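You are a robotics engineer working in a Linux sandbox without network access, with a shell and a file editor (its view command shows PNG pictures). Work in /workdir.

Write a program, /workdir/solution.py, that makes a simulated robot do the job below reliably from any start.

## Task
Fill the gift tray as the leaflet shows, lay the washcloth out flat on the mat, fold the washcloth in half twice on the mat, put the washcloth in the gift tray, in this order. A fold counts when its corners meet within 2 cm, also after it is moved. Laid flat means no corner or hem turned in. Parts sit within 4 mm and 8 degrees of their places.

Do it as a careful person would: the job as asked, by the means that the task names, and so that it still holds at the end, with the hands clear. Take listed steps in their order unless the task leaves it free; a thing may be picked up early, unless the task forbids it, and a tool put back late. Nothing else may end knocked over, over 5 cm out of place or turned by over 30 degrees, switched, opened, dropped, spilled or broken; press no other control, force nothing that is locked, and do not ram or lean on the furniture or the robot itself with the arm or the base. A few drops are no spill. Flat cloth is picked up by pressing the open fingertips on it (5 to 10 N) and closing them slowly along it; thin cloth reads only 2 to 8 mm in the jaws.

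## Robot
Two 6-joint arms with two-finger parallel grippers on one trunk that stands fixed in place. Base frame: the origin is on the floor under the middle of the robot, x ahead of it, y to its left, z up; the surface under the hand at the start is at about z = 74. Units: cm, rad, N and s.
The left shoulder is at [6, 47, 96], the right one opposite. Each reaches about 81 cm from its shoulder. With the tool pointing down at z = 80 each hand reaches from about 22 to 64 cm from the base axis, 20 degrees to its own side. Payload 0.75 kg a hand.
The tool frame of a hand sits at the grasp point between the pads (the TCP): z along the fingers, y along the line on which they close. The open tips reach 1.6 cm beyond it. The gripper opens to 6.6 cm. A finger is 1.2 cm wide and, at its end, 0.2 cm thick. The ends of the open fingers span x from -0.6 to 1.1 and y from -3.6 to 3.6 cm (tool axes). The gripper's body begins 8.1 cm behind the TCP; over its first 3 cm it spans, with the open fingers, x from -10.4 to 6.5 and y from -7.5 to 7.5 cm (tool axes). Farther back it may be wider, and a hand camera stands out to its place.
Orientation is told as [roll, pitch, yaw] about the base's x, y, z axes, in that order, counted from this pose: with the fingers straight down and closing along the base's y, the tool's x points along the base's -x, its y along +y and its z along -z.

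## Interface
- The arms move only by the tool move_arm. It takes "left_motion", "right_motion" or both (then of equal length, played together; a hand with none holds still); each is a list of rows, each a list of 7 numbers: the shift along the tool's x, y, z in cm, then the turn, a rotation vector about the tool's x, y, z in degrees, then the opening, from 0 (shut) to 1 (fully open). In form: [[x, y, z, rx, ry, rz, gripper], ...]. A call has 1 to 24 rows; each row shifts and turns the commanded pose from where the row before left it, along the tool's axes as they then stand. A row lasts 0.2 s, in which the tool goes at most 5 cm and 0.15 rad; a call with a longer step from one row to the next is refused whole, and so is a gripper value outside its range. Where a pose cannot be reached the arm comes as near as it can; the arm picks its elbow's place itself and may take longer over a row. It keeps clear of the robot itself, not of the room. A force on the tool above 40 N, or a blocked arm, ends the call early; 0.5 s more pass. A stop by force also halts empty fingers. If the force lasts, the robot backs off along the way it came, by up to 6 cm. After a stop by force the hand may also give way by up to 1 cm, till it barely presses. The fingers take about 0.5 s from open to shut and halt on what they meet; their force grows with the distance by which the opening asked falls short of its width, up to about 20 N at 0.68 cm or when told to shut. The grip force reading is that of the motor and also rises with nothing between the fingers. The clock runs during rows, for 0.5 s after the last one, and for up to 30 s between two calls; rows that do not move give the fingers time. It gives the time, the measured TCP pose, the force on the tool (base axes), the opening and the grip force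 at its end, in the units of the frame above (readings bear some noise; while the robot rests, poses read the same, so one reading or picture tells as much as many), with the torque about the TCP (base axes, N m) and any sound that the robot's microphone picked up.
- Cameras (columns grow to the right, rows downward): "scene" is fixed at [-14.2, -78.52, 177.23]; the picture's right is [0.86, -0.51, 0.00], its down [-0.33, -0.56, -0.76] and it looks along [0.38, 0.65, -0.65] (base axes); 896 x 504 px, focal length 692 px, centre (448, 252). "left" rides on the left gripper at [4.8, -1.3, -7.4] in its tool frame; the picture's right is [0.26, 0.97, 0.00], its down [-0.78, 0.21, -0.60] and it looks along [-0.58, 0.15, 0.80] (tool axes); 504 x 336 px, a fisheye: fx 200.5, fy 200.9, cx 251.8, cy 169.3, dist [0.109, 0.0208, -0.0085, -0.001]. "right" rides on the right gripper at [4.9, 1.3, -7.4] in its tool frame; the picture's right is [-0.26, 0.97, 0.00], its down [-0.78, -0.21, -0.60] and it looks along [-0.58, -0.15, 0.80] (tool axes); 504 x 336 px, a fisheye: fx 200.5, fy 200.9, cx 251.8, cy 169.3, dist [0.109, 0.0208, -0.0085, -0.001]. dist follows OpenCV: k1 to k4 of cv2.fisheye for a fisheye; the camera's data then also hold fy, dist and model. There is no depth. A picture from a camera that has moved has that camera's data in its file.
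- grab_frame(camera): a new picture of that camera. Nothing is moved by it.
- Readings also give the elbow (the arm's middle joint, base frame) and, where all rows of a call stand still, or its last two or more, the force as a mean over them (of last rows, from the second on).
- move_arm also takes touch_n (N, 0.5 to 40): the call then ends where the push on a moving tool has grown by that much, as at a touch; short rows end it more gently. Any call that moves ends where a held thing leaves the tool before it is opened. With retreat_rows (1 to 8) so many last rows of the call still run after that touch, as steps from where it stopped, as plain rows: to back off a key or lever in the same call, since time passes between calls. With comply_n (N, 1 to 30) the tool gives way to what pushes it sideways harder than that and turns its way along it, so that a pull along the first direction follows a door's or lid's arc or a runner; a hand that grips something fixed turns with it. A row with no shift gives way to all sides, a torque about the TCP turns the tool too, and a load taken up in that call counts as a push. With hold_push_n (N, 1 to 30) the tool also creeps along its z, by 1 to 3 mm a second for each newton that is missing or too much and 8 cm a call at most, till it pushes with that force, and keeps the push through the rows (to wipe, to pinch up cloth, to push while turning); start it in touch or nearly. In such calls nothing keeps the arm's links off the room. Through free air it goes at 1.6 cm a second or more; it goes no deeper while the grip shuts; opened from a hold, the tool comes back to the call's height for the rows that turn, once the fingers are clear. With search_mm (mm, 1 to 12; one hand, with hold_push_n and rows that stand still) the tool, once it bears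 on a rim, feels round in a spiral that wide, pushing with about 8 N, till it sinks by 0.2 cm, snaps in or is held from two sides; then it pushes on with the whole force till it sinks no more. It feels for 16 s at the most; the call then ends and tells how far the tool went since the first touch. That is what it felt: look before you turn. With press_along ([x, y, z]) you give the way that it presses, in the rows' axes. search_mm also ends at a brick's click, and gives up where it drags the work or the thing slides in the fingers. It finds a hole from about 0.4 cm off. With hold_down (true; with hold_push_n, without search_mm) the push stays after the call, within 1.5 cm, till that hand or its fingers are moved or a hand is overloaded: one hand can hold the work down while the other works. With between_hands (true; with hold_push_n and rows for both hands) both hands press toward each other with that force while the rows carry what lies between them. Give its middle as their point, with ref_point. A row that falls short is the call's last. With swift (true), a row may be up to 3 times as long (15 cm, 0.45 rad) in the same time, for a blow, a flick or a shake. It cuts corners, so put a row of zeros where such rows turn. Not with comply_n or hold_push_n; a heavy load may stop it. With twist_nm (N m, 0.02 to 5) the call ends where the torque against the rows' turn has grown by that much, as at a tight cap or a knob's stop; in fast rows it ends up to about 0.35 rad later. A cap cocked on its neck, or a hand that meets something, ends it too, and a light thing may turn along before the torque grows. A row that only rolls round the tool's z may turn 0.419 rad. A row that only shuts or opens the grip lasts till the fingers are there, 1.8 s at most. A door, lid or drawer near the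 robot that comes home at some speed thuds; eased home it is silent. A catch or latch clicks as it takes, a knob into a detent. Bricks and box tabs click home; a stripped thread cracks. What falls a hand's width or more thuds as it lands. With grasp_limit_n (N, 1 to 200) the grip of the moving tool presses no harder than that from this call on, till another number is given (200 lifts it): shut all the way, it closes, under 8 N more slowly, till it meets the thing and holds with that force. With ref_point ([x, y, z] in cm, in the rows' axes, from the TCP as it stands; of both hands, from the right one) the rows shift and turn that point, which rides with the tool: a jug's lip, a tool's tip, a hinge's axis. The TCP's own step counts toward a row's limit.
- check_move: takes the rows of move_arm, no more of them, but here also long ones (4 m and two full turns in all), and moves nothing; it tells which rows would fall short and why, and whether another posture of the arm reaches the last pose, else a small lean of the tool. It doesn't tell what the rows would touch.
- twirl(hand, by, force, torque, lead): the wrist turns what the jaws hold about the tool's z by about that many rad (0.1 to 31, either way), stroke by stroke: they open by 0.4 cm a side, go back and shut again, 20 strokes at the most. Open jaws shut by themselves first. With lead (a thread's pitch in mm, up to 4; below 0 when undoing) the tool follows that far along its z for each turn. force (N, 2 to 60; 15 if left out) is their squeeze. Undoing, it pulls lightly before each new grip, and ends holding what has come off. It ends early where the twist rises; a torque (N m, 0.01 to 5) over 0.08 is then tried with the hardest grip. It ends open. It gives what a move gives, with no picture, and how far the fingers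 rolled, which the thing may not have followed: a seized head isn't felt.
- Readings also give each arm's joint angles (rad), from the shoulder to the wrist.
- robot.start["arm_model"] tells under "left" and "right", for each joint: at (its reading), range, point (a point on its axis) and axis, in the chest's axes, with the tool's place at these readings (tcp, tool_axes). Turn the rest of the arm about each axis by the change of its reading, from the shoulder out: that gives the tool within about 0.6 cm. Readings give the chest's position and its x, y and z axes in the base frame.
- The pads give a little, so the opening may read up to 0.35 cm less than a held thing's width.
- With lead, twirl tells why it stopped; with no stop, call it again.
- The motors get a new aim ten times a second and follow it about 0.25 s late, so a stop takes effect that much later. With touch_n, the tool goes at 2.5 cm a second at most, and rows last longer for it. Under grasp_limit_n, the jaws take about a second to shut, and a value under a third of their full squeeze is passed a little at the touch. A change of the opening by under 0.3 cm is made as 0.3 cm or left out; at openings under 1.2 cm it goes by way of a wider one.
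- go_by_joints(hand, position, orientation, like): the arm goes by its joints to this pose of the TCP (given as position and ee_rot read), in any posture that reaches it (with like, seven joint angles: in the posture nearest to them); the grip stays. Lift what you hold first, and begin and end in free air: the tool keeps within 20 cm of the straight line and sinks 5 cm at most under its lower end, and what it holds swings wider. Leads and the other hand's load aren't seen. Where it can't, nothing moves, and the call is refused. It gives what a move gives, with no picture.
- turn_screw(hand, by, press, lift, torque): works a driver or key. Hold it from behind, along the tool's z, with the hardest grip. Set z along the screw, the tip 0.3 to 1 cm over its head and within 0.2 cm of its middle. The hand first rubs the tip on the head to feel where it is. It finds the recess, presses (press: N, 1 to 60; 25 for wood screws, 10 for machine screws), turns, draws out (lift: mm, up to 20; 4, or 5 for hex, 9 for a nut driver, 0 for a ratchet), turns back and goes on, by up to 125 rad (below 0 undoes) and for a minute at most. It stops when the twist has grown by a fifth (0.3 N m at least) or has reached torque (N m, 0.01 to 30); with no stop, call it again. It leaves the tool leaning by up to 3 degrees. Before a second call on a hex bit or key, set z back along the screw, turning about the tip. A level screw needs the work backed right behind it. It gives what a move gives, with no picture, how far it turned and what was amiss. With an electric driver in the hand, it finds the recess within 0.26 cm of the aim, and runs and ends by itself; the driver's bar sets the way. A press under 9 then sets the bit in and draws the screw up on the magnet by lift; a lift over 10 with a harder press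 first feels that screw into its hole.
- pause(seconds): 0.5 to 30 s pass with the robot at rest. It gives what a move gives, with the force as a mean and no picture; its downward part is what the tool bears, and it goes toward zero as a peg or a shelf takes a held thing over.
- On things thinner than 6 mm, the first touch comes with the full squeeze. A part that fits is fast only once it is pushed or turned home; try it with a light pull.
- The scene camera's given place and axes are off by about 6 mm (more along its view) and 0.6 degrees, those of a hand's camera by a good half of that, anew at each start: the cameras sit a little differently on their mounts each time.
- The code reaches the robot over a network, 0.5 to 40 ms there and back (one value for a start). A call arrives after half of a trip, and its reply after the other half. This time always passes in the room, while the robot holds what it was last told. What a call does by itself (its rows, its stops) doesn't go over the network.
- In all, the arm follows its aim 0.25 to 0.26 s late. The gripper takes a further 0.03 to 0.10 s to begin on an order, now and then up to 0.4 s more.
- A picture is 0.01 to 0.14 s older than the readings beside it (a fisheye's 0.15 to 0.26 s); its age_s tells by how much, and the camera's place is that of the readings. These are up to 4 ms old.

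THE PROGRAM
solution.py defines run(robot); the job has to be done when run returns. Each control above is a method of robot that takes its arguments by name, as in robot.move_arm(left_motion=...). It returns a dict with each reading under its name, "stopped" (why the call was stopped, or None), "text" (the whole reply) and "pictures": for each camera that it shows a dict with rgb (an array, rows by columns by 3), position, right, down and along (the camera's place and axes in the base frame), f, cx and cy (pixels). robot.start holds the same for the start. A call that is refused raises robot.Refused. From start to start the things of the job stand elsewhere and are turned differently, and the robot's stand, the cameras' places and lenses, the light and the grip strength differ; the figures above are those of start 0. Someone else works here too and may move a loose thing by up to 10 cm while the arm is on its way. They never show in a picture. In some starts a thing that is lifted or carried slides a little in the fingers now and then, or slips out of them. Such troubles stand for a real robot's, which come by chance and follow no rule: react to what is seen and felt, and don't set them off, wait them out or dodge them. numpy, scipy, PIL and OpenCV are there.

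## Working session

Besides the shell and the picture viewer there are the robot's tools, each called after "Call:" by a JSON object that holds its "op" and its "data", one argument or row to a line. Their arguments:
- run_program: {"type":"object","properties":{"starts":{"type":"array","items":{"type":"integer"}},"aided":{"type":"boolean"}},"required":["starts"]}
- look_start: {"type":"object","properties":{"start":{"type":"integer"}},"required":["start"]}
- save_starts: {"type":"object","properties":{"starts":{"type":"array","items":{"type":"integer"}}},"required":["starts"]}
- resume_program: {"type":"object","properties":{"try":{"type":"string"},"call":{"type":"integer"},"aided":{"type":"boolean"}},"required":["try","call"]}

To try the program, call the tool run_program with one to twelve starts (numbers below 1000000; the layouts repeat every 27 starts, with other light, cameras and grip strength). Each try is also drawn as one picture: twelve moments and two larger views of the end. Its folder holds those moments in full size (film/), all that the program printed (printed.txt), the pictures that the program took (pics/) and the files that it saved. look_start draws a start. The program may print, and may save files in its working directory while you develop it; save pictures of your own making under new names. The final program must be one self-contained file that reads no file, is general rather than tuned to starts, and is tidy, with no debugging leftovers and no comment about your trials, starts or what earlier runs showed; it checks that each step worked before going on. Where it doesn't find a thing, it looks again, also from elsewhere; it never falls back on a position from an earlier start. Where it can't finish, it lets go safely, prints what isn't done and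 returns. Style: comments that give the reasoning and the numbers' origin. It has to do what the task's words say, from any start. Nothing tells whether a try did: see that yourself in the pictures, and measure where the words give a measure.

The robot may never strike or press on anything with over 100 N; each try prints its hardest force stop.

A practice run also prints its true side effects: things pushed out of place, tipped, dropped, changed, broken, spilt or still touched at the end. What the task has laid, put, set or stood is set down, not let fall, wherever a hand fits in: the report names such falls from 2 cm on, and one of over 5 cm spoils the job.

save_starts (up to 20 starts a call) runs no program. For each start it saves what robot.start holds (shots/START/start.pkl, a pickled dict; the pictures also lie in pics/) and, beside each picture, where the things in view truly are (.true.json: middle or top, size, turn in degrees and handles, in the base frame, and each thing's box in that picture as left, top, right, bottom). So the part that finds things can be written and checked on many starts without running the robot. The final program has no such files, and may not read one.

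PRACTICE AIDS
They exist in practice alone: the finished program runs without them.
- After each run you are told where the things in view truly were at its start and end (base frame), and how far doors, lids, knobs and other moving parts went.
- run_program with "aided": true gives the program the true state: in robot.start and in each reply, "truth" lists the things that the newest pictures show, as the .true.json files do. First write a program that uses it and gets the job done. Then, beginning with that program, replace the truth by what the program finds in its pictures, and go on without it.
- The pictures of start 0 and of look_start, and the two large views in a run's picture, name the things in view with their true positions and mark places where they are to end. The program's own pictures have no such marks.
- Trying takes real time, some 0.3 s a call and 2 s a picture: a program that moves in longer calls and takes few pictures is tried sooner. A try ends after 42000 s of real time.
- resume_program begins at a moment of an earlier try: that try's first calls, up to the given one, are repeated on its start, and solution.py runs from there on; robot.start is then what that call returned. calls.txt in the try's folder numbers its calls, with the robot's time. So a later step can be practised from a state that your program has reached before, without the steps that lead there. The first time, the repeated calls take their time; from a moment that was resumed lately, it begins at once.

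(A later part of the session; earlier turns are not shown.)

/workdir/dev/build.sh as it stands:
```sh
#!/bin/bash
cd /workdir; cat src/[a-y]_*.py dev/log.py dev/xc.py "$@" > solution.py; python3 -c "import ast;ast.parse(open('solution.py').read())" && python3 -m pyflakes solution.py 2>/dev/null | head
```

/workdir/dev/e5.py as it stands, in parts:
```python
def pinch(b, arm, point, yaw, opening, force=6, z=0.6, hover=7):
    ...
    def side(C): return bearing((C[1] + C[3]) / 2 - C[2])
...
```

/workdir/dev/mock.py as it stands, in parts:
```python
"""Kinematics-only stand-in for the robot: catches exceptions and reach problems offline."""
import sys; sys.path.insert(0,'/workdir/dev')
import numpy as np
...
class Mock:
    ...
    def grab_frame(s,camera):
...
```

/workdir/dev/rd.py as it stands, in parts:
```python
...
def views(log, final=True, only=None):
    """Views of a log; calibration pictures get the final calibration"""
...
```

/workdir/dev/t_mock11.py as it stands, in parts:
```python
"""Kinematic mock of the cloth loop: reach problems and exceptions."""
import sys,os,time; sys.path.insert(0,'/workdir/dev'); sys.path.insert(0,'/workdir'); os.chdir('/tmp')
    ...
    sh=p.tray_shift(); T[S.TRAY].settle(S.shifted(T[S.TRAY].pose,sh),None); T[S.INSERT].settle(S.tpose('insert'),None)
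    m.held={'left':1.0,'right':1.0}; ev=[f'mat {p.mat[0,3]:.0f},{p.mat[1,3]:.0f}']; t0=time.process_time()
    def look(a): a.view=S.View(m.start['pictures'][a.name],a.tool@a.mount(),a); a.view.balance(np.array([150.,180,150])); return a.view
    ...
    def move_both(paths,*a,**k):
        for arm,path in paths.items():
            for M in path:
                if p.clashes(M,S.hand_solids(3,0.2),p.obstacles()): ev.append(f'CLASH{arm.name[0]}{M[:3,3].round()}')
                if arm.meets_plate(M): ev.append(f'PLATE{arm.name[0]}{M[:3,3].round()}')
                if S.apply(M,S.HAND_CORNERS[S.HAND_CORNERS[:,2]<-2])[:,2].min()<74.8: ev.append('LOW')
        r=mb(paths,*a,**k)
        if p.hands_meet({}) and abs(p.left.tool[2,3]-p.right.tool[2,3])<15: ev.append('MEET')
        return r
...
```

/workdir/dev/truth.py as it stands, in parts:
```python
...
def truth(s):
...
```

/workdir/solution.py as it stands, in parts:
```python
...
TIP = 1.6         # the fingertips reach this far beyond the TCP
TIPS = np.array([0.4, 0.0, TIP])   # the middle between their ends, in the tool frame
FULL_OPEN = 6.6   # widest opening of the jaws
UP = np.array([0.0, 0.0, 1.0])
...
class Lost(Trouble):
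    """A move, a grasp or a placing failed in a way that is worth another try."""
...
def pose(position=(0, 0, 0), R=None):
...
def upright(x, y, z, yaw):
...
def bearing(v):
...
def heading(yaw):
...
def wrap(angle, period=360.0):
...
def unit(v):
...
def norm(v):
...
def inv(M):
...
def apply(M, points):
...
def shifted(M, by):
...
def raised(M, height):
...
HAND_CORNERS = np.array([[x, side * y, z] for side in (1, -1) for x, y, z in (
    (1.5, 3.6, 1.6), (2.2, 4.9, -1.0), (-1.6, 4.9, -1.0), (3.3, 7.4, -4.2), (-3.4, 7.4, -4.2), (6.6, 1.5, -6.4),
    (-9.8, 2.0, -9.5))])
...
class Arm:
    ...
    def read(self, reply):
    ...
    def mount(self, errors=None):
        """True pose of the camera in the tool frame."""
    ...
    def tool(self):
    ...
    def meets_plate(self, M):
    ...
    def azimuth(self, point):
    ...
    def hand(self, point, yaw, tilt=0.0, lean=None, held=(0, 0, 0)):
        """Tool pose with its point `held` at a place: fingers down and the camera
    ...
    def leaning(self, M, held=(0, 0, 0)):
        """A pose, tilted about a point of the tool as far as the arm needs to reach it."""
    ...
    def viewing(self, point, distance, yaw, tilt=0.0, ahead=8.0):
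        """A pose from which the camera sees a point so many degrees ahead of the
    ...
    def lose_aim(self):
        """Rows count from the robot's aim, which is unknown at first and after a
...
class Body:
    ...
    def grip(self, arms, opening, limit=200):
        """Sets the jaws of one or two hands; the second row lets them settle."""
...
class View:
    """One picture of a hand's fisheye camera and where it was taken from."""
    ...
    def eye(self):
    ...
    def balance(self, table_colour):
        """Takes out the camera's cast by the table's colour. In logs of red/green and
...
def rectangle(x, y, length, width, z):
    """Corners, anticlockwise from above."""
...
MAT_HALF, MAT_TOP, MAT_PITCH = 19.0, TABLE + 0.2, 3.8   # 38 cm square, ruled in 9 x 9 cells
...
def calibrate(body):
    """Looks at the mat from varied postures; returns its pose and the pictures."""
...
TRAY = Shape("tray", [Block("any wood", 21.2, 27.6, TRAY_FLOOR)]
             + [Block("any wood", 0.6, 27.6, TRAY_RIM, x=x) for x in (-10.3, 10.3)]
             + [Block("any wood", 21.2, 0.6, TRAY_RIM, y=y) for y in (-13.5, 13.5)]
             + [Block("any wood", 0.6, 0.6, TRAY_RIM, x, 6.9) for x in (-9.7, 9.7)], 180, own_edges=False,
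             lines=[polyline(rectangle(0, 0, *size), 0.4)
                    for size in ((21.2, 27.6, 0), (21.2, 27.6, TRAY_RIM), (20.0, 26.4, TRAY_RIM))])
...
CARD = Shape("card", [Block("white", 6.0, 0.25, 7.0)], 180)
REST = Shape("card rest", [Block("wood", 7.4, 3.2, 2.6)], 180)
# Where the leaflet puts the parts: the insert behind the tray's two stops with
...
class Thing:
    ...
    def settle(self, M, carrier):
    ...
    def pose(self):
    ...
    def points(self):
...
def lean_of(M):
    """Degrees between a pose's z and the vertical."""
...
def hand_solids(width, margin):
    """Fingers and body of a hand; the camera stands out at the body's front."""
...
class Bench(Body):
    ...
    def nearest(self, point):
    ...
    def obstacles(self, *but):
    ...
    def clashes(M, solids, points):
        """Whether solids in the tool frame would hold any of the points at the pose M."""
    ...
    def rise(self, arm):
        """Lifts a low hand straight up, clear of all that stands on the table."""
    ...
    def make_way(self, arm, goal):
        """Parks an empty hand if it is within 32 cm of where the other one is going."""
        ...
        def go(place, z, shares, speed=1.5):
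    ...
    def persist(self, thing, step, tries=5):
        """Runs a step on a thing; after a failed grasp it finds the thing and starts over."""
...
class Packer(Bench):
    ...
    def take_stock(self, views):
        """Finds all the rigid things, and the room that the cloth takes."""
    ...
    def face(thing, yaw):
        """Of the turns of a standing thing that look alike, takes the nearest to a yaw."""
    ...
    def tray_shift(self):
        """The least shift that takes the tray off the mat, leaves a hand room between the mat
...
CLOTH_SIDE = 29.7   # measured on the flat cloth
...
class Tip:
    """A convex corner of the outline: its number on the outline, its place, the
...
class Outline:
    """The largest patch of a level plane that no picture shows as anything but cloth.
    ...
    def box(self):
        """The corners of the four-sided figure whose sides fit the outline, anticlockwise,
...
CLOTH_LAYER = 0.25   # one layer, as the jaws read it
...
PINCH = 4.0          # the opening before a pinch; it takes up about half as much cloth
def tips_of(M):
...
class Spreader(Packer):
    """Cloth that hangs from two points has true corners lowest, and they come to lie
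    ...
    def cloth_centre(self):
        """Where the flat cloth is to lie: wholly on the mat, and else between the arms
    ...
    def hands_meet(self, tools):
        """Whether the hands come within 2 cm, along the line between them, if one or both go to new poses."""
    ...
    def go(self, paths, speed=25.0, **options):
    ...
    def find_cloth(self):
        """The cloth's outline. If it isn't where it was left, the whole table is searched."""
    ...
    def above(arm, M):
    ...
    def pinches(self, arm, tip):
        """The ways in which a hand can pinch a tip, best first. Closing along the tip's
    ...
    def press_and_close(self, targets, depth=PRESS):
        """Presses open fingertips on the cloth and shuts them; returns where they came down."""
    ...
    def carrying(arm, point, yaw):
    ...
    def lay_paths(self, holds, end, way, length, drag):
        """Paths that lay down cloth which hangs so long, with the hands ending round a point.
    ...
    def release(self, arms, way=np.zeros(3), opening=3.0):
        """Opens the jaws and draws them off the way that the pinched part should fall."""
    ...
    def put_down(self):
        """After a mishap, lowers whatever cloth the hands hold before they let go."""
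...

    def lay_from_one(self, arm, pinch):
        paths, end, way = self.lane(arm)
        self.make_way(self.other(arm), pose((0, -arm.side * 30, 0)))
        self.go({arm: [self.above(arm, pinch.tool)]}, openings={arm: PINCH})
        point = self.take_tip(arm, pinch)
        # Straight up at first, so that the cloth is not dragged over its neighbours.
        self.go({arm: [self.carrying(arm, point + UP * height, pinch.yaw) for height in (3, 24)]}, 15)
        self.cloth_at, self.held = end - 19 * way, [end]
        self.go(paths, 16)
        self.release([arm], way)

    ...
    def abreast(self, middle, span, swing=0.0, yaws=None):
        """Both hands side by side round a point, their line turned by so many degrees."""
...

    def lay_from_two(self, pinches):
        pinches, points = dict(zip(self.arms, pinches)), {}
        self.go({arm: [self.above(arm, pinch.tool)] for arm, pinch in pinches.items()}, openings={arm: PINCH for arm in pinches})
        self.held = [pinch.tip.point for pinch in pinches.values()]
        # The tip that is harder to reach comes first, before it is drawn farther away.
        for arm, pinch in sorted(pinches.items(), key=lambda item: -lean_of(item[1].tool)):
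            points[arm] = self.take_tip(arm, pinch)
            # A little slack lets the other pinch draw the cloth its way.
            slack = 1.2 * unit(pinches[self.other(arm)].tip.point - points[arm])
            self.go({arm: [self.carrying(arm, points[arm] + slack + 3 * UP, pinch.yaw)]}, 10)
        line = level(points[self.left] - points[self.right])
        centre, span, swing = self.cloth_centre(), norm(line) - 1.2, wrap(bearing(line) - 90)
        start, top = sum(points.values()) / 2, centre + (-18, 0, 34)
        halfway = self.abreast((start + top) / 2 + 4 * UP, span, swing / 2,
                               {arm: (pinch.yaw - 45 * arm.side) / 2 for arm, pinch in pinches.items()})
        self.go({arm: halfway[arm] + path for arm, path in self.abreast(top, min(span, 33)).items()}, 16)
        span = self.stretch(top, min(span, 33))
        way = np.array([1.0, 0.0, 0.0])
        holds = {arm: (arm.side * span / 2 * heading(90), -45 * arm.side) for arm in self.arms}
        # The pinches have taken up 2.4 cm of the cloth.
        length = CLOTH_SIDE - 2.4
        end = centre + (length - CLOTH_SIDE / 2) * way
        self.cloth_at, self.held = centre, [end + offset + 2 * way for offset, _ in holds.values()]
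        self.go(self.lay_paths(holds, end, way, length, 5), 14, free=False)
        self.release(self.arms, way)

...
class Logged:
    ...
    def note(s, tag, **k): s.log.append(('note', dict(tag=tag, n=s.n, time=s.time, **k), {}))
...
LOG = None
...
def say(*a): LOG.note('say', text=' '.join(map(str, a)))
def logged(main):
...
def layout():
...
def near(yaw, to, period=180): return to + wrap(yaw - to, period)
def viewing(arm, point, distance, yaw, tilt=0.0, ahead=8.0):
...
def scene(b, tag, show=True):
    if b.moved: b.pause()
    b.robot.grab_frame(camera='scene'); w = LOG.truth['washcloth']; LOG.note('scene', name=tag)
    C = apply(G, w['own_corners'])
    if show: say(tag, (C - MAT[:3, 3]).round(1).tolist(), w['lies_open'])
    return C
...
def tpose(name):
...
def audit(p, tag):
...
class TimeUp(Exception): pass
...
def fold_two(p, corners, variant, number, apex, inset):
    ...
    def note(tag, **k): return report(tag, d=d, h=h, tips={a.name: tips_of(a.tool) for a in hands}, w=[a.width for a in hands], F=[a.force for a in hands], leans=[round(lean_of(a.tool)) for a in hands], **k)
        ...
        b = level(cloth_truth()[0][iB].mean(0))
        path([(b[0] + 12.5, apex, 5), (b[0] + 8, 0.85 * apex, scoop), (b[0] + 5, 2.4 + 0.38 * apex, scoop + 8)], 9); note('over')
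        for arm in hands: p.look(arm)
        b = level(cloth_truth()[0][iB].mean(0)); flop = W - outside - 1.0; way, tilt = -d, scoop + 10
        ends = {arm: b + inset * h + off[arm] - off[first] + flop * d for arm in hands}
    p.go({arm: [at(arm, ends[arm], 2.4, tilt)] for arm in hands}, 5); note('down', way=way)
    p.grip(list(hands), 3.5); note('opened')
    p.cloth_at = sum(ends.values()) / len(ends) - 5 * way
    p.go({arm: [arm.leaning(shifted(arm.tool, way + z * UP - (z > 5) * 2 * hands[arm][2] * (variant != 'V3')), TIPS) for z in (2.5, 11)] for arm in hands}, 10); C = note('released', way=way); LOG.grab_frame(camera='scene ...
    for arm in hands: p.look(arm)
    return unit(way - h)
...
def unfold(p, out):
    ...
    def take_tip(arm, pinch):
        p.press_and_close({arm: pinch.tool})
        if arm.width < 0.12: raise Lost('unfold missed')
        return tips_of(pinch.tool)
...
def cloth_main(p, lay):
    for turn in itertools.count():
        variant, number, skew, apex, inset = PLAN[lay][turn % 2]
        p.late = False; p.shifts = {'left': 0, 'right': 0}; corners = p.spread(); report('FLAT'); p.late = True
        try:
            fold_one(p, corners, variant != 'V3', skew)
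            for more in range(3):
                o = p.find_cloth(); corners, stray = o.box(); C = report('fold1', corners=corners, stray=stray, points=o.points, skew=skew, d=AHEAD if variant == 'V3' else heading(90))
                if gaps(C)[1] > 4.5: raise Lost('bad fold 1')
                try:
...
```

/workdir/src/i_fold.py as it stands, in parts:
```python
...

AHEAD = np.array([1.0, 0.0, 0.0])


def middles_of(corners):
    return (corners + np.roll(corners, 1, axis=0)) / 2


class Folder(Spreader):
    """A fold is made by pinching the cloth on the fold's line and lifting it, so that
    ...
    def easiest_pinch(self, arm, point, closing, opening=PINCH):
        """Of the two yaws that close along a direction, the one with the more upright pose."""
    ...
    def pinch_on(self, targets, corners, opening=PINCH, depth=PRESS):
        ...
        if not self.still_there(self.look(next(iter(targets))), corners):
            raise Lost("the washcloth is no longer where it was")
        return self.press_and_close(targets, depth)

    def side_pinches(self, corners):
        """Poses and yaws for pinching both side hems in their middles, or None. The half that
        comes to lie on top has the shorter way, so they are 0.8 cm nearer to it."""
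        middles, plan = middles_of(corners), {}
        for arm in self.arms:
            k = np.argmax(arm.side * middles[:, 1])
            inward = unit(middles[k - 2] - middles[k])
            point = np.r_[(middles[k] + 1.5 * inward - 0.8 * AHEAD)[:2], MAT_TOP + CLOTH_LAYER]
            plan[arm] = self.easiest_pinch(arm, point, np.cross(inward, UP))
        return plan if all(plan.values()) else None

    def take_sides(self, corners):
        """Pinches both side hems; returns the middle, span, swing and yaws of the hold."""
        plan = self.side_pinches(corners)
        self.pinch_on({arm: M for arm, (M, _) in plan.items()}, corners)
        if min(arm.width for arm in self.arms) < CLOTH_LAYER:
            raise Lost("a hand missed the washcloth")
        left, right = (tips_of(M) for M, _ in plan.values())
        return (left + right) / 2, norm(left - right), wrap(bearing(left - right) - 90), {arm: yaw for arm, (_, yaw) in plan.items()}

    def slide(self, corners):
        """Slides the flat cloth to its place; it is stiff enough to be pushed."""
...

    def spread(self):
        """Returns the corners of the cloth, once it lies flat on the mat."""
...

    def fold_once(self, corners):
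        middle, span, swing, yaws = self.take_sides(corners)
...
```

```bash
cd /workdir && sed -n 140,215p src/e_bench.py && grep -n "def lean_of" -A4 src/*.py && grep -n "CLOTH_PLACE\|TRAY_FLOOR" src/*.py
```

```text
        clear the things on the way: what slips from a low hand does not fall far."""
        self.make_way(self.other(arm), goal)
        load, start = self.load(arm), arm.tool
        solids = self.solids(arm, max(arm.width, opening or 0), 0.8)
        points = np.vstack([self.obstacles(*load), self.cloth_points])
        lowest = min(start[2, 3], goal[2, 3]) if load else TABLE + 12
        for z in lowest + np.arange(0, 24):
            ends = [M if z <= M[2, 3] else arm.leaning(raised(M, z - M[2, 3])) for M in (start, goal)]
            joints = [arm.solve(M, WRIST_REACH + 0.7) for M in ends]
            if any(q is None for q in joints):
                continue
            way = [pose(ends[0][:3, 3] + share * (ends[1] - ends[0])[:3, 3],
                        arm.true(joints[0] + share * (joints[1] - joints[0]))[:3, :3])
                   for share in np.linspace(0, 1, 24)[1:-1]]
            # Under way the arm sags by up to 1.5 cm more than where it comes to rest.
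            sags = [min(1.5, *(norm((M - end)[:2, 3]) / 3 for end in ends)) for M in way]
            if not any(self.clashes(raised(M, -sag), solids, points) or arm.meets_plate(M) for M, sag in zip(way, sags)):
                break
        path = [M for M, plain in zip(ends, (start, goal)) if M is not plain] + [goal]
        if not self.move(arm, *path, speed=speed, opening=opening):
            raise Lost(f"the {arm.name} hand was stopped on its way")

    def parking(self, arm):
        return arm.reaching((30, arm.side * 38, 102), -arm.side * 50, 10)

    def rise(self, arm):
        """Lifts a low hand straight up, clear of all that stands on the table."""
        above = arm.leaning(raised(arm.tool, TABLE + 13 - arm.tool[2, 3]))
        if arm.tool[2, 3] < TABLE + 11.5 and arm.can(above):
            self.move(arm, above)

    def make_way(self, arm, goal):
        """Parks an empty hand if it is within 32 cm of where the other one is going."""
        near = arm.side * (arm.tool[1, 3] - goal[1, 3]) < 32
        if near and not self.load(arm) and norm(arm.tool[:3, 3] - self.parking(arm)[:3, 3]) > 3:
            self.rise(arm)
            self.move(arm, self.parking(arm), speed=25)

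    # ---- looking

    def area(self):
        """The table within reach; it ends 70 cm either side of the mat."""
        middle = self.mat[1, 3]
        return (19, max(-72, middle - 66)), (68, min(60, middle + 66))

    def survey(self, turn=0.0):
        """Pictures of the whole table from three distances a side. A loaded hand stays."""
        arms = [arm for arm in self.arms if not self.load(arm)]
        views = [self.look(arm) for arm in self.arms if arm not in arms]
        for arm in arms:
            self.rise(arm)
        for x, z, tilt in ((26, 103, 0), (37, 104, 4), (45, 102, 16)):
            paths = {arm: [arm.reaching((x, arm.side * (31 - turn / 3), z), -arm.side * turn, tilt)] for arm in arms}
            self.move_both(paths, 25, {arm: FULL_OPEN for arm in arms})
            views += [self.look(arm) for arm in arms]
        return views

    def views_of(self, arm, point, distance):
        """Pictures of a place from two sides, for depth."""
        views = []
        for turn, ahead in ((-35, 0), (35, 14)):
            M = arm.viewing(point, distance, arm.azimuth(point) + turn, 0, ahead)
            if M is not None:
                aside = shifted(M, heading(arm.azimuth(point) + 90) * turn * distance / 130)
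                self.travel(arm, aside if arm.can(aside) else M, FULL_OPEN)
                views.append(self.look(arm))
        return views

    def spot(self, thing, views, area):
        """Searches pictures for a thing; True if it is there."""
        floors = [TABLE + 0.25]
        insert = self.things[INSERT]
        if thing.shape in POCKETS and insert.carrier is self.things[TRAY]:
            floors += [insert.pose[2, 3] + INSERT_TOP - depth for depth in (0, POCKET_DEPTH)]
        if thing.shape is CARD:
            floors.append(TABLE + 0.9)   # in its rest
src/d_things.py:34:def lean_of(M):
src/d_things.py-35-    """Degrees between a pose's z and the vertical."""
src/d_things.py-36-    return np.degrees(np.arccos(min(1.0, abs(M[2, 2]))))
src/d_things.py-37-
src/d_things.py-38-
src/c_shapes.py:76:TRAY_FLOOR, TRAY_RIM, INSERT_TOP, POCKET_DEPTH = 0.5, 2.4, 3.0, 1.6
src/c_shapes.py:77:TRAY = Shape("tray", [Block("any wood", 21.2, 27.6, TRAY_FLOOR)]
src/c_shapes.py:91:BAY = pose((0, 10.2, TRAY_FLOOR))
src/e_bench.py:231:            floor = support.pose[2, 3] + TRAY_FLOOR if support else self.floor(M[:3, 3])
src/e_bench.py:291:            thing.carrier.settle(upright(*tray[:2, 3], M[2, 3] - TRAY_FLOOR, yaw_of(tray)), None)
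src/f_tray.py:8:CLOTH_PLACE = np.array([0.0, -3.3, TRAY_FLOOR])   # the middle of the tray's free part
src/f_tray.py:272:        depth, tries = (TRAY_RIM - TRAY_FLOOR, 1) if shape is INSERT else (POCKET_DEPTH, 8 if shape is CARD else 4)
src/h_spread.py:45:        return (np.abs(apply(inv(self.things[TRAY].pose), points) - CLOTH_PLACE)[..., :2] < 10).all()
```

```bash
cd /workdir && cp src/i_fold.py dev/old_i_fold_020.py && python3 - <<'EOF'
s=open('src/i_fold.py').read()
a=s.index("    def side_pinches(self, corners):"); b=s.index("    def slide(self, corners):")
s=s[:a]+'''    def side_pinches(self, corners):
        """Poses and yaws for pinching both side hems on the line of the first fold, or None."""
        middles, plan = middles_of(corners), {}
        for arm in self.arms:
            k = np.argmax(arm.side * middles[:, 1])
            inward = unit(middles[k - 2] - middles[k])
            shift = FOLD_SHIFT + (FOLD_SKEW if arm is self.folding_arm() else -FOLD_SKEW)
            point = np.r_[(middles[k] + 1.5 * inward + shift * AHEAD)[:2], MAT_TOP + CLOTH_LAYER]
            plan[arm] = self.easiest_pinch(arm, point, np.cross(inward, UP))
        return plan if all(plan.values()) else None

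    def take_sides(self, corners):
        """Pinches both side hems; returns the middle, span, swing and yaws of the hold."""
        plan = self.side_pinches(corners)
        self.pinch_on({arm: M for arm, (M, _) in plan.items()}, corners)
        if min(arm.width for arm in self.arms) < CLOTH_LAYER:
            raise Lost("a hand missed the washcloth")
        left, right = (tips_of(M) for M, _ in plan.values())
        return (left + right) / 2, norm(left - right), wrap(bearing(left - right) - 90), {arm: yaw for arm, (_, yaw) in plan.items()}

'''+s[b:]
s=s.replace('''AHEAD = np.array([1.0, 0.0, 0.0])
''','''AHEAD = np.array([1.0, 0.0, 0.0])
# The half that comes to lie on top has the shorter way, so the first fold's line lies
# a little nearer to it. The layers of a fold lie 0.6 cm apart, so the second fold leaves
# the inner one pi * 0.6 = 1.9 cm too long. A slant of the first fold moves half of that
# to the strip's other end, and the four corners then meet within 1.3 cm.
FOLD_SHIFT, FOLD_SKEW = -0.3, 0.36
''')
a=s.index("    def fold_once(self, corners):")
s=s[:a]+'''    def folding_arm(self):
        """The hand that makes the second fold, from its own side."""
        return self.nearest(self.mat[:3, 3])

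    def fold_once(self, corners):
        middle, span, swing, yaws = self.take_sides(corners)
        length = CLOTH_SIDE / 2 - PINCH / 2
        lifts = [self.abreast(middle + height * UP, span, swing, yaws) for height in (3, length + 3)]
        self.go({arm: lifts[0][arm] + lifts[1][arm] for arm in self.arms}, 12, free=False)
        # The strip ends as near to the folding hand as the mat and the robot's plate allow.
        x, y = self.mat[:2, 3]
        end = np.array([max(44, x - 2.5), np.clip(4.5 * self.folding_arm().side, y - 3.2, y + 3.2), MAT_TOP])
        holds = {arm: (arm.side * span / 2 * heading(90), yaws[arm] - swing) for arm in self.arms}
        self.cloth_at = end - 6 * AHEAD
        self.go(self.lay_paths(holds, end, AHEAD, length, 7), 12, free=False)
        self.release(self.arms, AHEAD)

    # ---- the second fold

    def corner_seen(self, arm, near, first, second, z):
        """The corner of the cloth near a point, where its edges face two directions:
        as far out as the layers reach within 5 cm of it."""
        outline = Outline([self.look(arm)], (near[:2] - 9, near[:2] + 9), z)
        spots = (outline.points[outline.real] - near) @ np.c_[first, second]
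        if outline.area > 20 and len(spots) > 20:
            tip = spots[spots.sum(1).argmax()]
            reach = np.percentile(spots[norm(spots - tip) < 5], 90, axis=0)
            if norm(reach) < 5:
                return np.r_[(near + reach[0] * first + reach[1] * second)[:2], MAT_TOP]
        raise Lost("the washcloth is no longer where it was")

    @staticmethod
    def scooping(arm, point, inward, tilt):
        """A pose whose jaws close along a direction, with the fingers tilted that way."""
        yaw = arm.azimuth(point) + wrap(bearing(inward) + 90 - arm.azimuth(point), 180)
        return arm.leaning(arm.hand(point, yaw, tilt, bearing(inward), TIPS), TIPS)

    @staticmethod
    def bearing_down(arm, M, opening, floor):
        """A pose lowered till the lower fingertip presses on a floor with about 10 N. Against
        a table the arm gives 1 cm to 22 N at 45 cm from its shoulder, and to 10 N at 58 cm."""
        lowest = apply(M, [[x, side * opening / 2, TIP] for x in (-0.1, 0.9) for side in (1, -1)])[:, 2].min()
        depth = np.clip(0.45 * (norm((M[:3, 3] - arm.shoulder)[:2]) / 45) ** 3, 0.35, 0.9)
        return raised(M, floor - depth - lowest)

    def fold_again(self, corners):
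        """Takes both layers at one end of the strip, with the outer finger on the mat, and lays
        them on the other end. Returns the open corner and the directions that its edges face."""
        arm, inset, opening, outside, tilt = self.folding_arm(), 5.5, 4.6, 0.7, 11
        other, middles = self.other(arm), middles_of(corners)
        k = np.argmax(arm.side * middles[:, 1])
        way = unit(middles[k - 2] - middles[k])
        out = arm.side * np.cross(way, UP)
        start, goal = (corners[np.argmax(corners @ (out + side * way))] for side in (-1, 1))
        watch = other.viewing(goal, 30, -other.side * 60, 12, 5)
        self.go({arm: [self.scooping(arm, start - 2 * out + 2 * way + 12 * UP, way, 0)], other: [watch]},
                openings={arm: opening, other: FULL_OPEN})
        start = self.corner_seen(arm, start, -way, out, MAT_TOP + 0.6)
        point = start - inset * out + (opening / 2 - outside) * way
        M = self.scooping(arm, point, way, tilt)
        self.stage("before", start=start, d=way, h=-out)
        self.go({arm: [raised(M, 3.0)]}, 15)
        self.go({arm: [raised(M, 2.0)]}, 5)
        self.go({arm: [self.bearing_down(arm, M, opening, MAT_TOP)]}, 4, free=False)
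        self.stage("pressed")
        self.grip(arm, 0)
        self.stage("shut")
        self.go({arm: [self.scooping(arm, point + way + 4.5 * UP, way, tilt)]}, 8)
        self.stage("lifted")
        if arm.width < 1.5 * CLOTH_LAYER:
            raise Lost("the pinch did not take both layers")
        # The pinch has drawn the strip along by about 2 cm.
        goal = self.corner_seen(other, goal - 2 * way, way, out, MAT_TOP + 0.7)
        self.stage("goal", goal=goal)
        self.make_way(other, pose(goal))
        steps = self.arc()
        end = goal - inset * out
        self.go({arm: [self.scooping(arm, end + along * way + height * UP, way, 0) for along, height in steps[:-1]]}, 9)
        self.stage("over")
        self.go({arm: [self.scooping(arm, end + steps[-1][0] * way + steps[-1][1] * UP, way, 0)]}, 5)
        self.stage("down")
        self.cloth_at = goal - 7.5 * (way + out)
        self.release([arm], way, 3.5)
        self.stage("released")
        return goal, way, out

    def arc(self):
        return (-21, 8), (-15, 10.5), (-7.9, 9.5), (-4.1, 6), (-2.6, 2.6)

    def stage(self, *a, **k):
        pass
'''
open('src/i_fold.py','w').write(s)
EOF
cat > dev/e12.py <<'EOF'
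# ---- skewed first fold, one-hand second fold, carries: experiments ----
LIMIT = 470
class TimeUp(Exception): pass
def cloth_truth():
    w = LOG.truth['washcloth']; return apply(G, w['own_corners']), w['lies_open']
def report(tag, **k):
    C, o = cloth_truth(); LOG.note('state', name=tag, C=C, open=o, B=apply(G, LOG.truth['washcloth']['corners']), centre=apply(G, LOG.truth['washcloth']['centre']), **k); return C
def gaps(C): return np.sort(cdist(C[:, :2], C[:, :2])[np.triu_indices(4, 1)]).round(2)
_see = Spreader.see_cloth
def see_cloth(self):
    if LOG.time > LIMIT and not self.late: raise TimeUp()
    n = LOG.n; o = _see(self); LOG.note('outline', first=n, points=o.points, real=o.real, truth=cloth_truth()); report('seen'); return o
Spreader.see_cloth = see_cloth
Folder.late = False
def stage(self, tag, arm=None, **k):
    arm = arm or self.folding_arm(); report(tag, tip=tips_of(arm.tool), w=arm.width, F=arm.force, lean=round(lean_of(arm.tool)), **k)
Folder.stage = stage
ARCS = [((-21, 8), (-15, 10.5), (-7.9, 9.5), (-4.1, 6), (-2.6, 2.6)), ((-21, 8.5), (-15, 11.8), (-7.5, 10.3), (-3.8, 6.3), (-2.6, 2.6))]
def close_ups(p, diag):
    corner = cloth_truth()[0].mean(0)
    for turn in (-30, 30):
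        yaw = bearing(-diag) + turn
        for arm in sorted(p.arms, key=lambda arm: abs(wrap(bearing(-diag) - arm.azimuth(corner)))):
            M = arm.viewing(corner, 17, yaw, 0, 42)
            if M is not None and lean_of(M) < 25 and tips_of(M)[2] > MAT_TOP + 3.2:
                p.rise(p.other(arm)); p.make_way(p.other(arm), pose((0, -arm.side * 30, 0))); p.go({arm: [M]}, openings={arm: FULL_OPEN}); p.look(arm); report('closeup'); break
def carry(p, way, out, kind):
    arm = p.right; C = cloth_truth()[0]; corner = np.r_[((C @ way).max() * way + (C @ out).max() * out)[:2], MAT_TOP]; diag = unit(way + out)
    if norm((corner - arm.shoulder)[:2]) > 62 and norm((corner - p.left.shoulder)[:2]) < 60: arm = p.left
    p.rise(p.other(arm)); p.rise(arm); p.make_way(p.other(arm), pose((0, -arm.side * 30, 0)))
    st = lambda tag: p.stage(tag, arm, kind=kind)
    if kind == 0:
        point = corner - 2.5 * diag; plan = p.easiest_pinch(arm, point, np.cross(UP, diag), FULL_OPEN)
        if plan is None: return
        M, yaw = plan; length, outward, low = 19.0, diag, 0.3
        def at(point, tilt): return p.carrying(arm, point, yaw)
        p.go({arm: [p.above(arm, M)]}, openings={arm: FULL_OPEN}); p.look(arm); st('cbefore')
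        p.go({arm: [raised(M, 3.2)]}, 15); p.go({arm: [raised(M, 2.4)]}, 5); p.go({arm: [p.bearing_down(arm, M, FULL_OPEN, MAT_TOP + 0.15)]}, 4, free=False); st('cpressed')
    else:
        steps = ((6.6, 10), (4.4, 15), (2.4, 24)) if kind == 3 else ((5.6, 12), (3.7, 17), (2.0, 26))
        outward = diag if kind == 3 else out; edge = corner - (0, 4, 7.5, 0)[kind] * way
        point = edge - (steps[0][0] / 2 - (0.0 if kind == 3 else 0.6)) * outward; length, low = (16.5 if kind == 3 else 11.5), 1.5
        def at(point, tilt): return p.scooping(arm, point, -outward, tilt)
        p.go({arm: [at(point + 12 * UP, 0)]}, openings={arm: steps[0][0]}); p.look(arm); st('cbefore')
        M = at(point, steps[0][1]); p.go({arm: [raised(M, 3.6)]}, 15); p.go({arm: [raised(M, 2.6)]}, 5)
        for W, tilt in steps:
            p.go({arm: [p.bearing_down(arm, at(point, tilt), W, MAT_TOP)]}, 4, openings={arm: W}, free=False); st('cpressed')
    p.grip(arm, 0); st('cshut')
    def path(drag): return [at(point + along * outward + height * UP, tilt) for along, height, tilt in ((-length - drag, length + 4.5, 5), (1 - length - drag / 2, length - 0.5, 10), (-length / 3, length / 2 + 0.5, 20), (-1.0, 2.5 + low / 2, 25), (0, low, 25))]
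    p.go({arm: path(-1)[::-1][1:]}, 12); st('chang'); LOG.grab_frame(camera='scene')
    p.go({arm: path(2)}, 10); st('claid')
    p.grip(arm, FULL_OPEN); st('copened'); shift = (kind > 0) * 1.5 * outward
    p.go({arm: [arm.leaning(shifted(arm.tool, shift + z * UP), TIPS) for z in (2.5, 11)]}, 12); st('cdone'); LOG.grab_frame(camera='scene'); p.look(arm)
def unfold(p, out):
    C = cloth_truth()[0]; tip = Tip(0, C[np.argmax(C[:, 2])] - 3.5 * out, out, (90, 90)); p.inside_tip = lambda tip, inset: np.r_[(tip.point - 0.6 * out)[:2], MAT_TOP + 1.2]
    def take_tip(arm, pinch):
        p.press_and_close({arm: pinch.tool})
        if arm.width < 0.12: raise Lost('unfold missed')
        return tips_of(pinch.tool)
    p.take_tip = take_tip
    try:
        options = [(o.cost, k, arm, o) for k, arm in enumerate(p.arms) for o in p.pinches(arm, tip)[:1]]
        if options: say('UNFOLD'); p.lay_from_one(*min(options)[2:])
    finally: del p.inside_tip, p.take_tip
def cloth_main(p, lay):
    count = ORDER.index(lay) if lay in ORDER else lay
    for turn in itertools.count():
        p.late = False; corners = p.spread(); report('FLAT'); p.late = True; p.arc = lambda: ARCS[(count + turn) % 2]
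        try:
            p.fold_once(corners)
            o = p.find_cloth(); corners, stray = o.box(); C = report('fold1', corners=corners, stray=stray, points=o.points, side=p.folding_arm().side, arc=(count + turn) % 2)
            if gaps(C)[1] > 4.5: raise Lost('bad fold 1')
            corner, way, out = p.fold_again(corners); LOG.grab_frame(camera='scene')
            o = p.find_cloth(); report('fold2', points=o.points, d=way, h=-out); close_ups(p, unit(way + out))
            for k in range(3):
                if gaps(cloth_truth()[0])[-1] > 3.6: break
                carry(p, way, out, (count + 3 * turn + k) % 4)
                if k == 1: close_ups(p, unit(way + out))
            if LOG.time > LIMIT - 80: return
            unfold(p, unit(way + out))
        except Lost as e:
            say('LOST', e); p.put_down()
ORDER = [1, 2, 4, 10, 11, 13, 15, 19, 26]
def main(robot):
    global G
    p = Folder(robot); p.mat, views = calibrate(p); lay = layout()
    LOG.note('cal', mat=p.mat, errors={a.name: a.errors for a in p.arms}, mounts={a.name: a.mounts for a in p.arms})
    G = p.mat @ inv(upright(*LOG.truth['mat']['top'], 0))
    p.take_stock(views); audit(p, 'stock'); p.persist(p.things[TRAY], p.clear_mat)
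    p.cloth_at = p.cloth_points.mean(0); p.cloth_points = np.zeros((0, 3))
    try: cloth_main(p, lay)
    except TimeUp: pass
run = logged(main)
EOF
cat > dev/t_mock12.py <<'EOF'
"""Kinematic mock of the cloth loop: reach problems and exceptions."""
import sys,os,time; sys.path.insert(0,'/workdir/dev'); sys.path.insert(0,'/workdir'); os.chdir('/tmp')
import solution as S, numpy as np, traceback, cv2
from mock import Mock
Real=S.Outline
class Fake(Real):
    def __init__(s,poly):
        P=np.c_[poly,np.full(len(poly),74.45)]; P=np.r_[P,P[:1]]; L=np.r_[0,np.cumsum(S.norm(np.diff(P,axis=0)))]; m=np.arange(0,L[-1],S.CELL)
        s.points=S.gaussian_filter1d(np.array([np.interp(m,L,a) for a in P.T]).T,1.2,axis=0,mode='wrap'); s.real=np.ones(len(m),bool); s.middle=s.points.mean(0); s.area=cv2.contourArea(np.float32(poly))
def rect(c,a,b,yaw=0): return S.apply(S.upright(c[0],c[1],74.45,yaw),S.rectangle(0,0,a,b,0))
_rep=S.report
for n in [int(a) for a in sys.argv[1:]] or S.ORDER:
    m=Mock(S,n); S.LOG=S.Logged(m); S.G=np.eye(4); p=S.Folder(S.LOG); p.mat=S.upright(*S.LOG.truth['mat']['top'],0); S.LIMIT=330
    for a in p.arms: a.lag={1:np.zeros(6),-1:np.zeros(6)}; a.lose_aim()
    T=p.things; T[S.TRAY].settle(S.tpose('tray'),None); 'card rest' in S.LOG.truth and T[S.REST].settle(S.tpose('card rest'),None)
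    sh=p.tray_shift(); T[S.TRAY].settle(S.shifted(T[S.TRAY].pose,sh),None); T[S.INSERT].settle(S.tpose('insert'),None)
    m.held={'left':1.0,'right':1.0}; ev=[f'mat {p.mat[0,3]:.0f},{p.mat[1,3]:.0f}']; t0=time.process_time()
    def look(a): a.view=S.View(m.start['pictures'][a.name],a.tool@a.mount(),a); a.view.balance(np.array([150.,180,150])); return a.view
    p.look=look; p.still_there=lambda *a:True
    st=dict(size=(29.7,29.7,9),at=None,C=np.zeros((4,3)))
    def poly():
        a,b,y=st['size']; return rect(p.cloth_at if st['at'] is None else st['at'],a,b,y)
    def outline(views,area,*a):
        o=Fake(poly()[:,:2])
        if len(views)==1 and st['size'][1]==29.8:
            o.real=(views[0].at(views[0].clear,o.points)>0.99)&(np.abs(o.points[:,:2]-np.mean(area,0))<9).all(1); ev.append(f'real{o.real.sum()}')
        return o
    S.Outline=outline
    S.cloth_truth=lambda:(st['C'].copy(),1.0)
    S.LOG.truth['washcloth']=dict(corners=[[0,0,0]]*4,centre=[0,0,0]); m.tr[:]=[a for a in m.tr if a['name']!='washcloth']
    def report(tag,**k):
        if tag in('pressed','down','cshut'): ev.append(f"{tag}{k.get('kind','')}:{k['lean']}{np.round(k['tip'][:2]).tolist()}")
        if tag=='closeup': ev.append('cu')
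        if tag=='goal': st['C'][:]=k['goal']+(0,0,1.2)
        if tag=='released': st['size']=(15.3,15.3,0)
        return _rep(tag,**k)
    S.report=report
    sp=p.span; p.span=lambda:min(sp(),26.6); mb=p.move_both
    def move_both(paths,*a,**k):
        for arm,path in paths.items():
            for M in path:
                if p.clashes(M,S.hand_solids(3,0.2),p.obstacles()): ev.append(f'CLASH{arm.name[0]}{M[:3,3].round()}')
                if arm.meets_plate(M): ev.append(f'PLATE{arm.name[0]}{M[:3,3].round()}')
                if S.apply(M,S.HAND_CORNERS[S.HAND_CORNERS[:,2]<-2])[:,2].min()<74.8: ev.append('LOW')
        r=mb(paths,*a,**k)
        if p.hands_meet({}) and abs(p.left.tool[2,3]-p.right.tool[2,3])<20: ev.append(f'MEET{p.left.tool[:3,3].round()}{p.right.tool[:3,3].round()}')
        return r
    p.move_both=move_both
    def after(name,size):
        f=getattr(p,name)
        def g(*a,**k):
            st['at']=None; r=f(*a,**k); st['size']=size or st['size']; st['C']*=0; return r
        setattr(p,name,g)
    after('fold_once',(15.3,29.8,0)); after('slide',(29.7,29.7,1)); after('lay_from_one',(14,33,60)); after('lay_from_two',(29.7,29.7,8))
    p.cloth_at=p.cloth_centre()+(2.5,0,0)
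    try: S.cloth_main(p,n)
    except S.TimeUp: pass
    except Exception: ev.append(traceback.format_exc()[-700:])
    print(n,' '.join(ev).replace('.0',''),'t',round(m.t),'cpu',round(time.process_time()-t0),[e[1]['text'] for e in S.LOG.log if e[0]=='note' and e[1].get('text','')[:4] in('LOST',)],flush=True)
EOF
dev/build.sh dev/e12.py; (python3 dev/t_mock12.py 1 2 4 10 11 > /tmp/a.txt 2>&1 & python3 dev/t_mock12.py 13 15 19 26 12 > /tmp/b.txt 2>&1; wait); cat /tmp/a.txt /tmp/b.txt
```

```text
1 mat 44,-6 real91 pressed:11[36, -18] real101 down:14[36, 8] cu cu cshut0:0[32, 9] cshut1:26[33, 6] cu cu cshut2:26[33, 3] real91 pressed:11[36, -18] real101 down:14[36, 8] cu cu cshut3:24[33, 8] cshut0:0[32, 9] cu cu cshut1:26[33, 6] t 321 cpu 6 []
2 mat 39,-1 real90 pressed:11[36, -18] real101 down:14[36, 8] cu cu cshut1:26[33, 7] cshut2:26[33, 3] cu cu cshut3:24[33, 8] real90 pressed:11[36, -18] real101 down:14[36, 8] cu cu cshut0:0[32, 9] cshut1:26[33, 7] cu cu cshut2:26[33, 3] t 314 cpu 6 []
4 mat 49,9 real90 pressed:11[39, 19] real100 down:14[39, -6] cu cu cshut2:26[35, -2] cshut3:24[36, -7] cu cu cshut0:0[35, -7] PLATEl[26.  5. 79.] real90 pressed:11[39, 19] real100 down:14[39, -6] cu cu cshut1:26[35, -5] cshut2:26[35, -2] cu cu cshut3:24[36, -7] t 303 cpu 6 []
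10 mat 39,-6 real91 pressed:11[36, -18] real101 down:14[36, 8] cu cu cshut3:24[33, 8] cshut0:0[32, 9] cu cu cshut1:26[33, 6] real91 pressed:11[36, -18] real101 down:14[36, 8] cu cu cshut2:26[33, 3] cshut3:24[33, 8] cu cu cshut0:0[32, 9] t 310 cpu 6 []
11 mat 39,-11 real90 pressed:11[36, -21] real101 down:6[36, 4] cu cu cshut0:0[32, 5] cshut1:26[33, 3] cu cu cshut2:26[33, -0] real90 pressed:11[36, -21] real101 down:6[36, 4] cu cu cshut3:23[33, 5] cshut0:0[32, 5] cu cu cshut1:26[33, 3] t 320 cpu 6 []
13 mat 44,4 real91 pressed:11[36, 18] real101 down:14[36, -8] cu cu cshut1:26[33, -6] cshut2:26[33, -3] cu cu cshut3:24[33, -8] PLATEl[26.  2. 79.] real91 pressed:11[36, 18] real101 down:14[36, -8] cu cu cshut0:0[32, -9] cshut1:26[33, -6] cu cu cshut2:26[33, -3] t 308 cpu 6 []
15 mat 39,-1 real90 pressed:11[36, -18] real101 down:14[36, 8] cu cu cshut2:26[33, 3] cshut3:24[33, 8] cu cu cshut0:0[32, 9] real90 pressed:11[36, -18] real101 down:14[36, 8] cu cu cshut1:26[33, 7] cshut2:26[33, 3] cu cu cshut3:24[33, 8] t 333 cpu 6 []
19 mat 39,-21 real90 pressed:11[36, -31] real101 down:0[36, -6] cu cu cshut3:24[33, -5] cshut0:0[32, -5] cu cu cshut1:26[33, -7] PLATEl[24. -7. 79.] real90 pressed:11[36, -31] real101 down:0[36, -6] cu cu cshut2:26[33, -10] cshut3:24[33, -5] cu cu cshut0:0[32, -5] t 350 cpu 8 []
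26 mat 44,-6 real91 pressed:11[36, -18] real101 down:14[36, 8] cu cu cshut0:0[32, 9] cshut1:26[33, 6] cu cu cshut2:26[33, 3] real91 pressed:11[36, -18] real101 down:14[36, 8] cu cu cshut3:24[33, 8] cshut0:0[32, 9] cu cu cshut1:26[33, 6] t 322 cpu 7 []
12 mat 49,-11 real90 pressed:11[39, -21] real101 down:10[39, 4] cu cu cshut0:12[35, 5] cshut1:26[35, 3] cu cu cshut2:26[35, -0] LOW real90 pressed:11[39, -21] real101 down:10[39, 4] cu cu cshut3:25[36, 5] cshut0:12[35, 5] cu cu cshut1:26[35, 3] t 340 cpu 6 []
```

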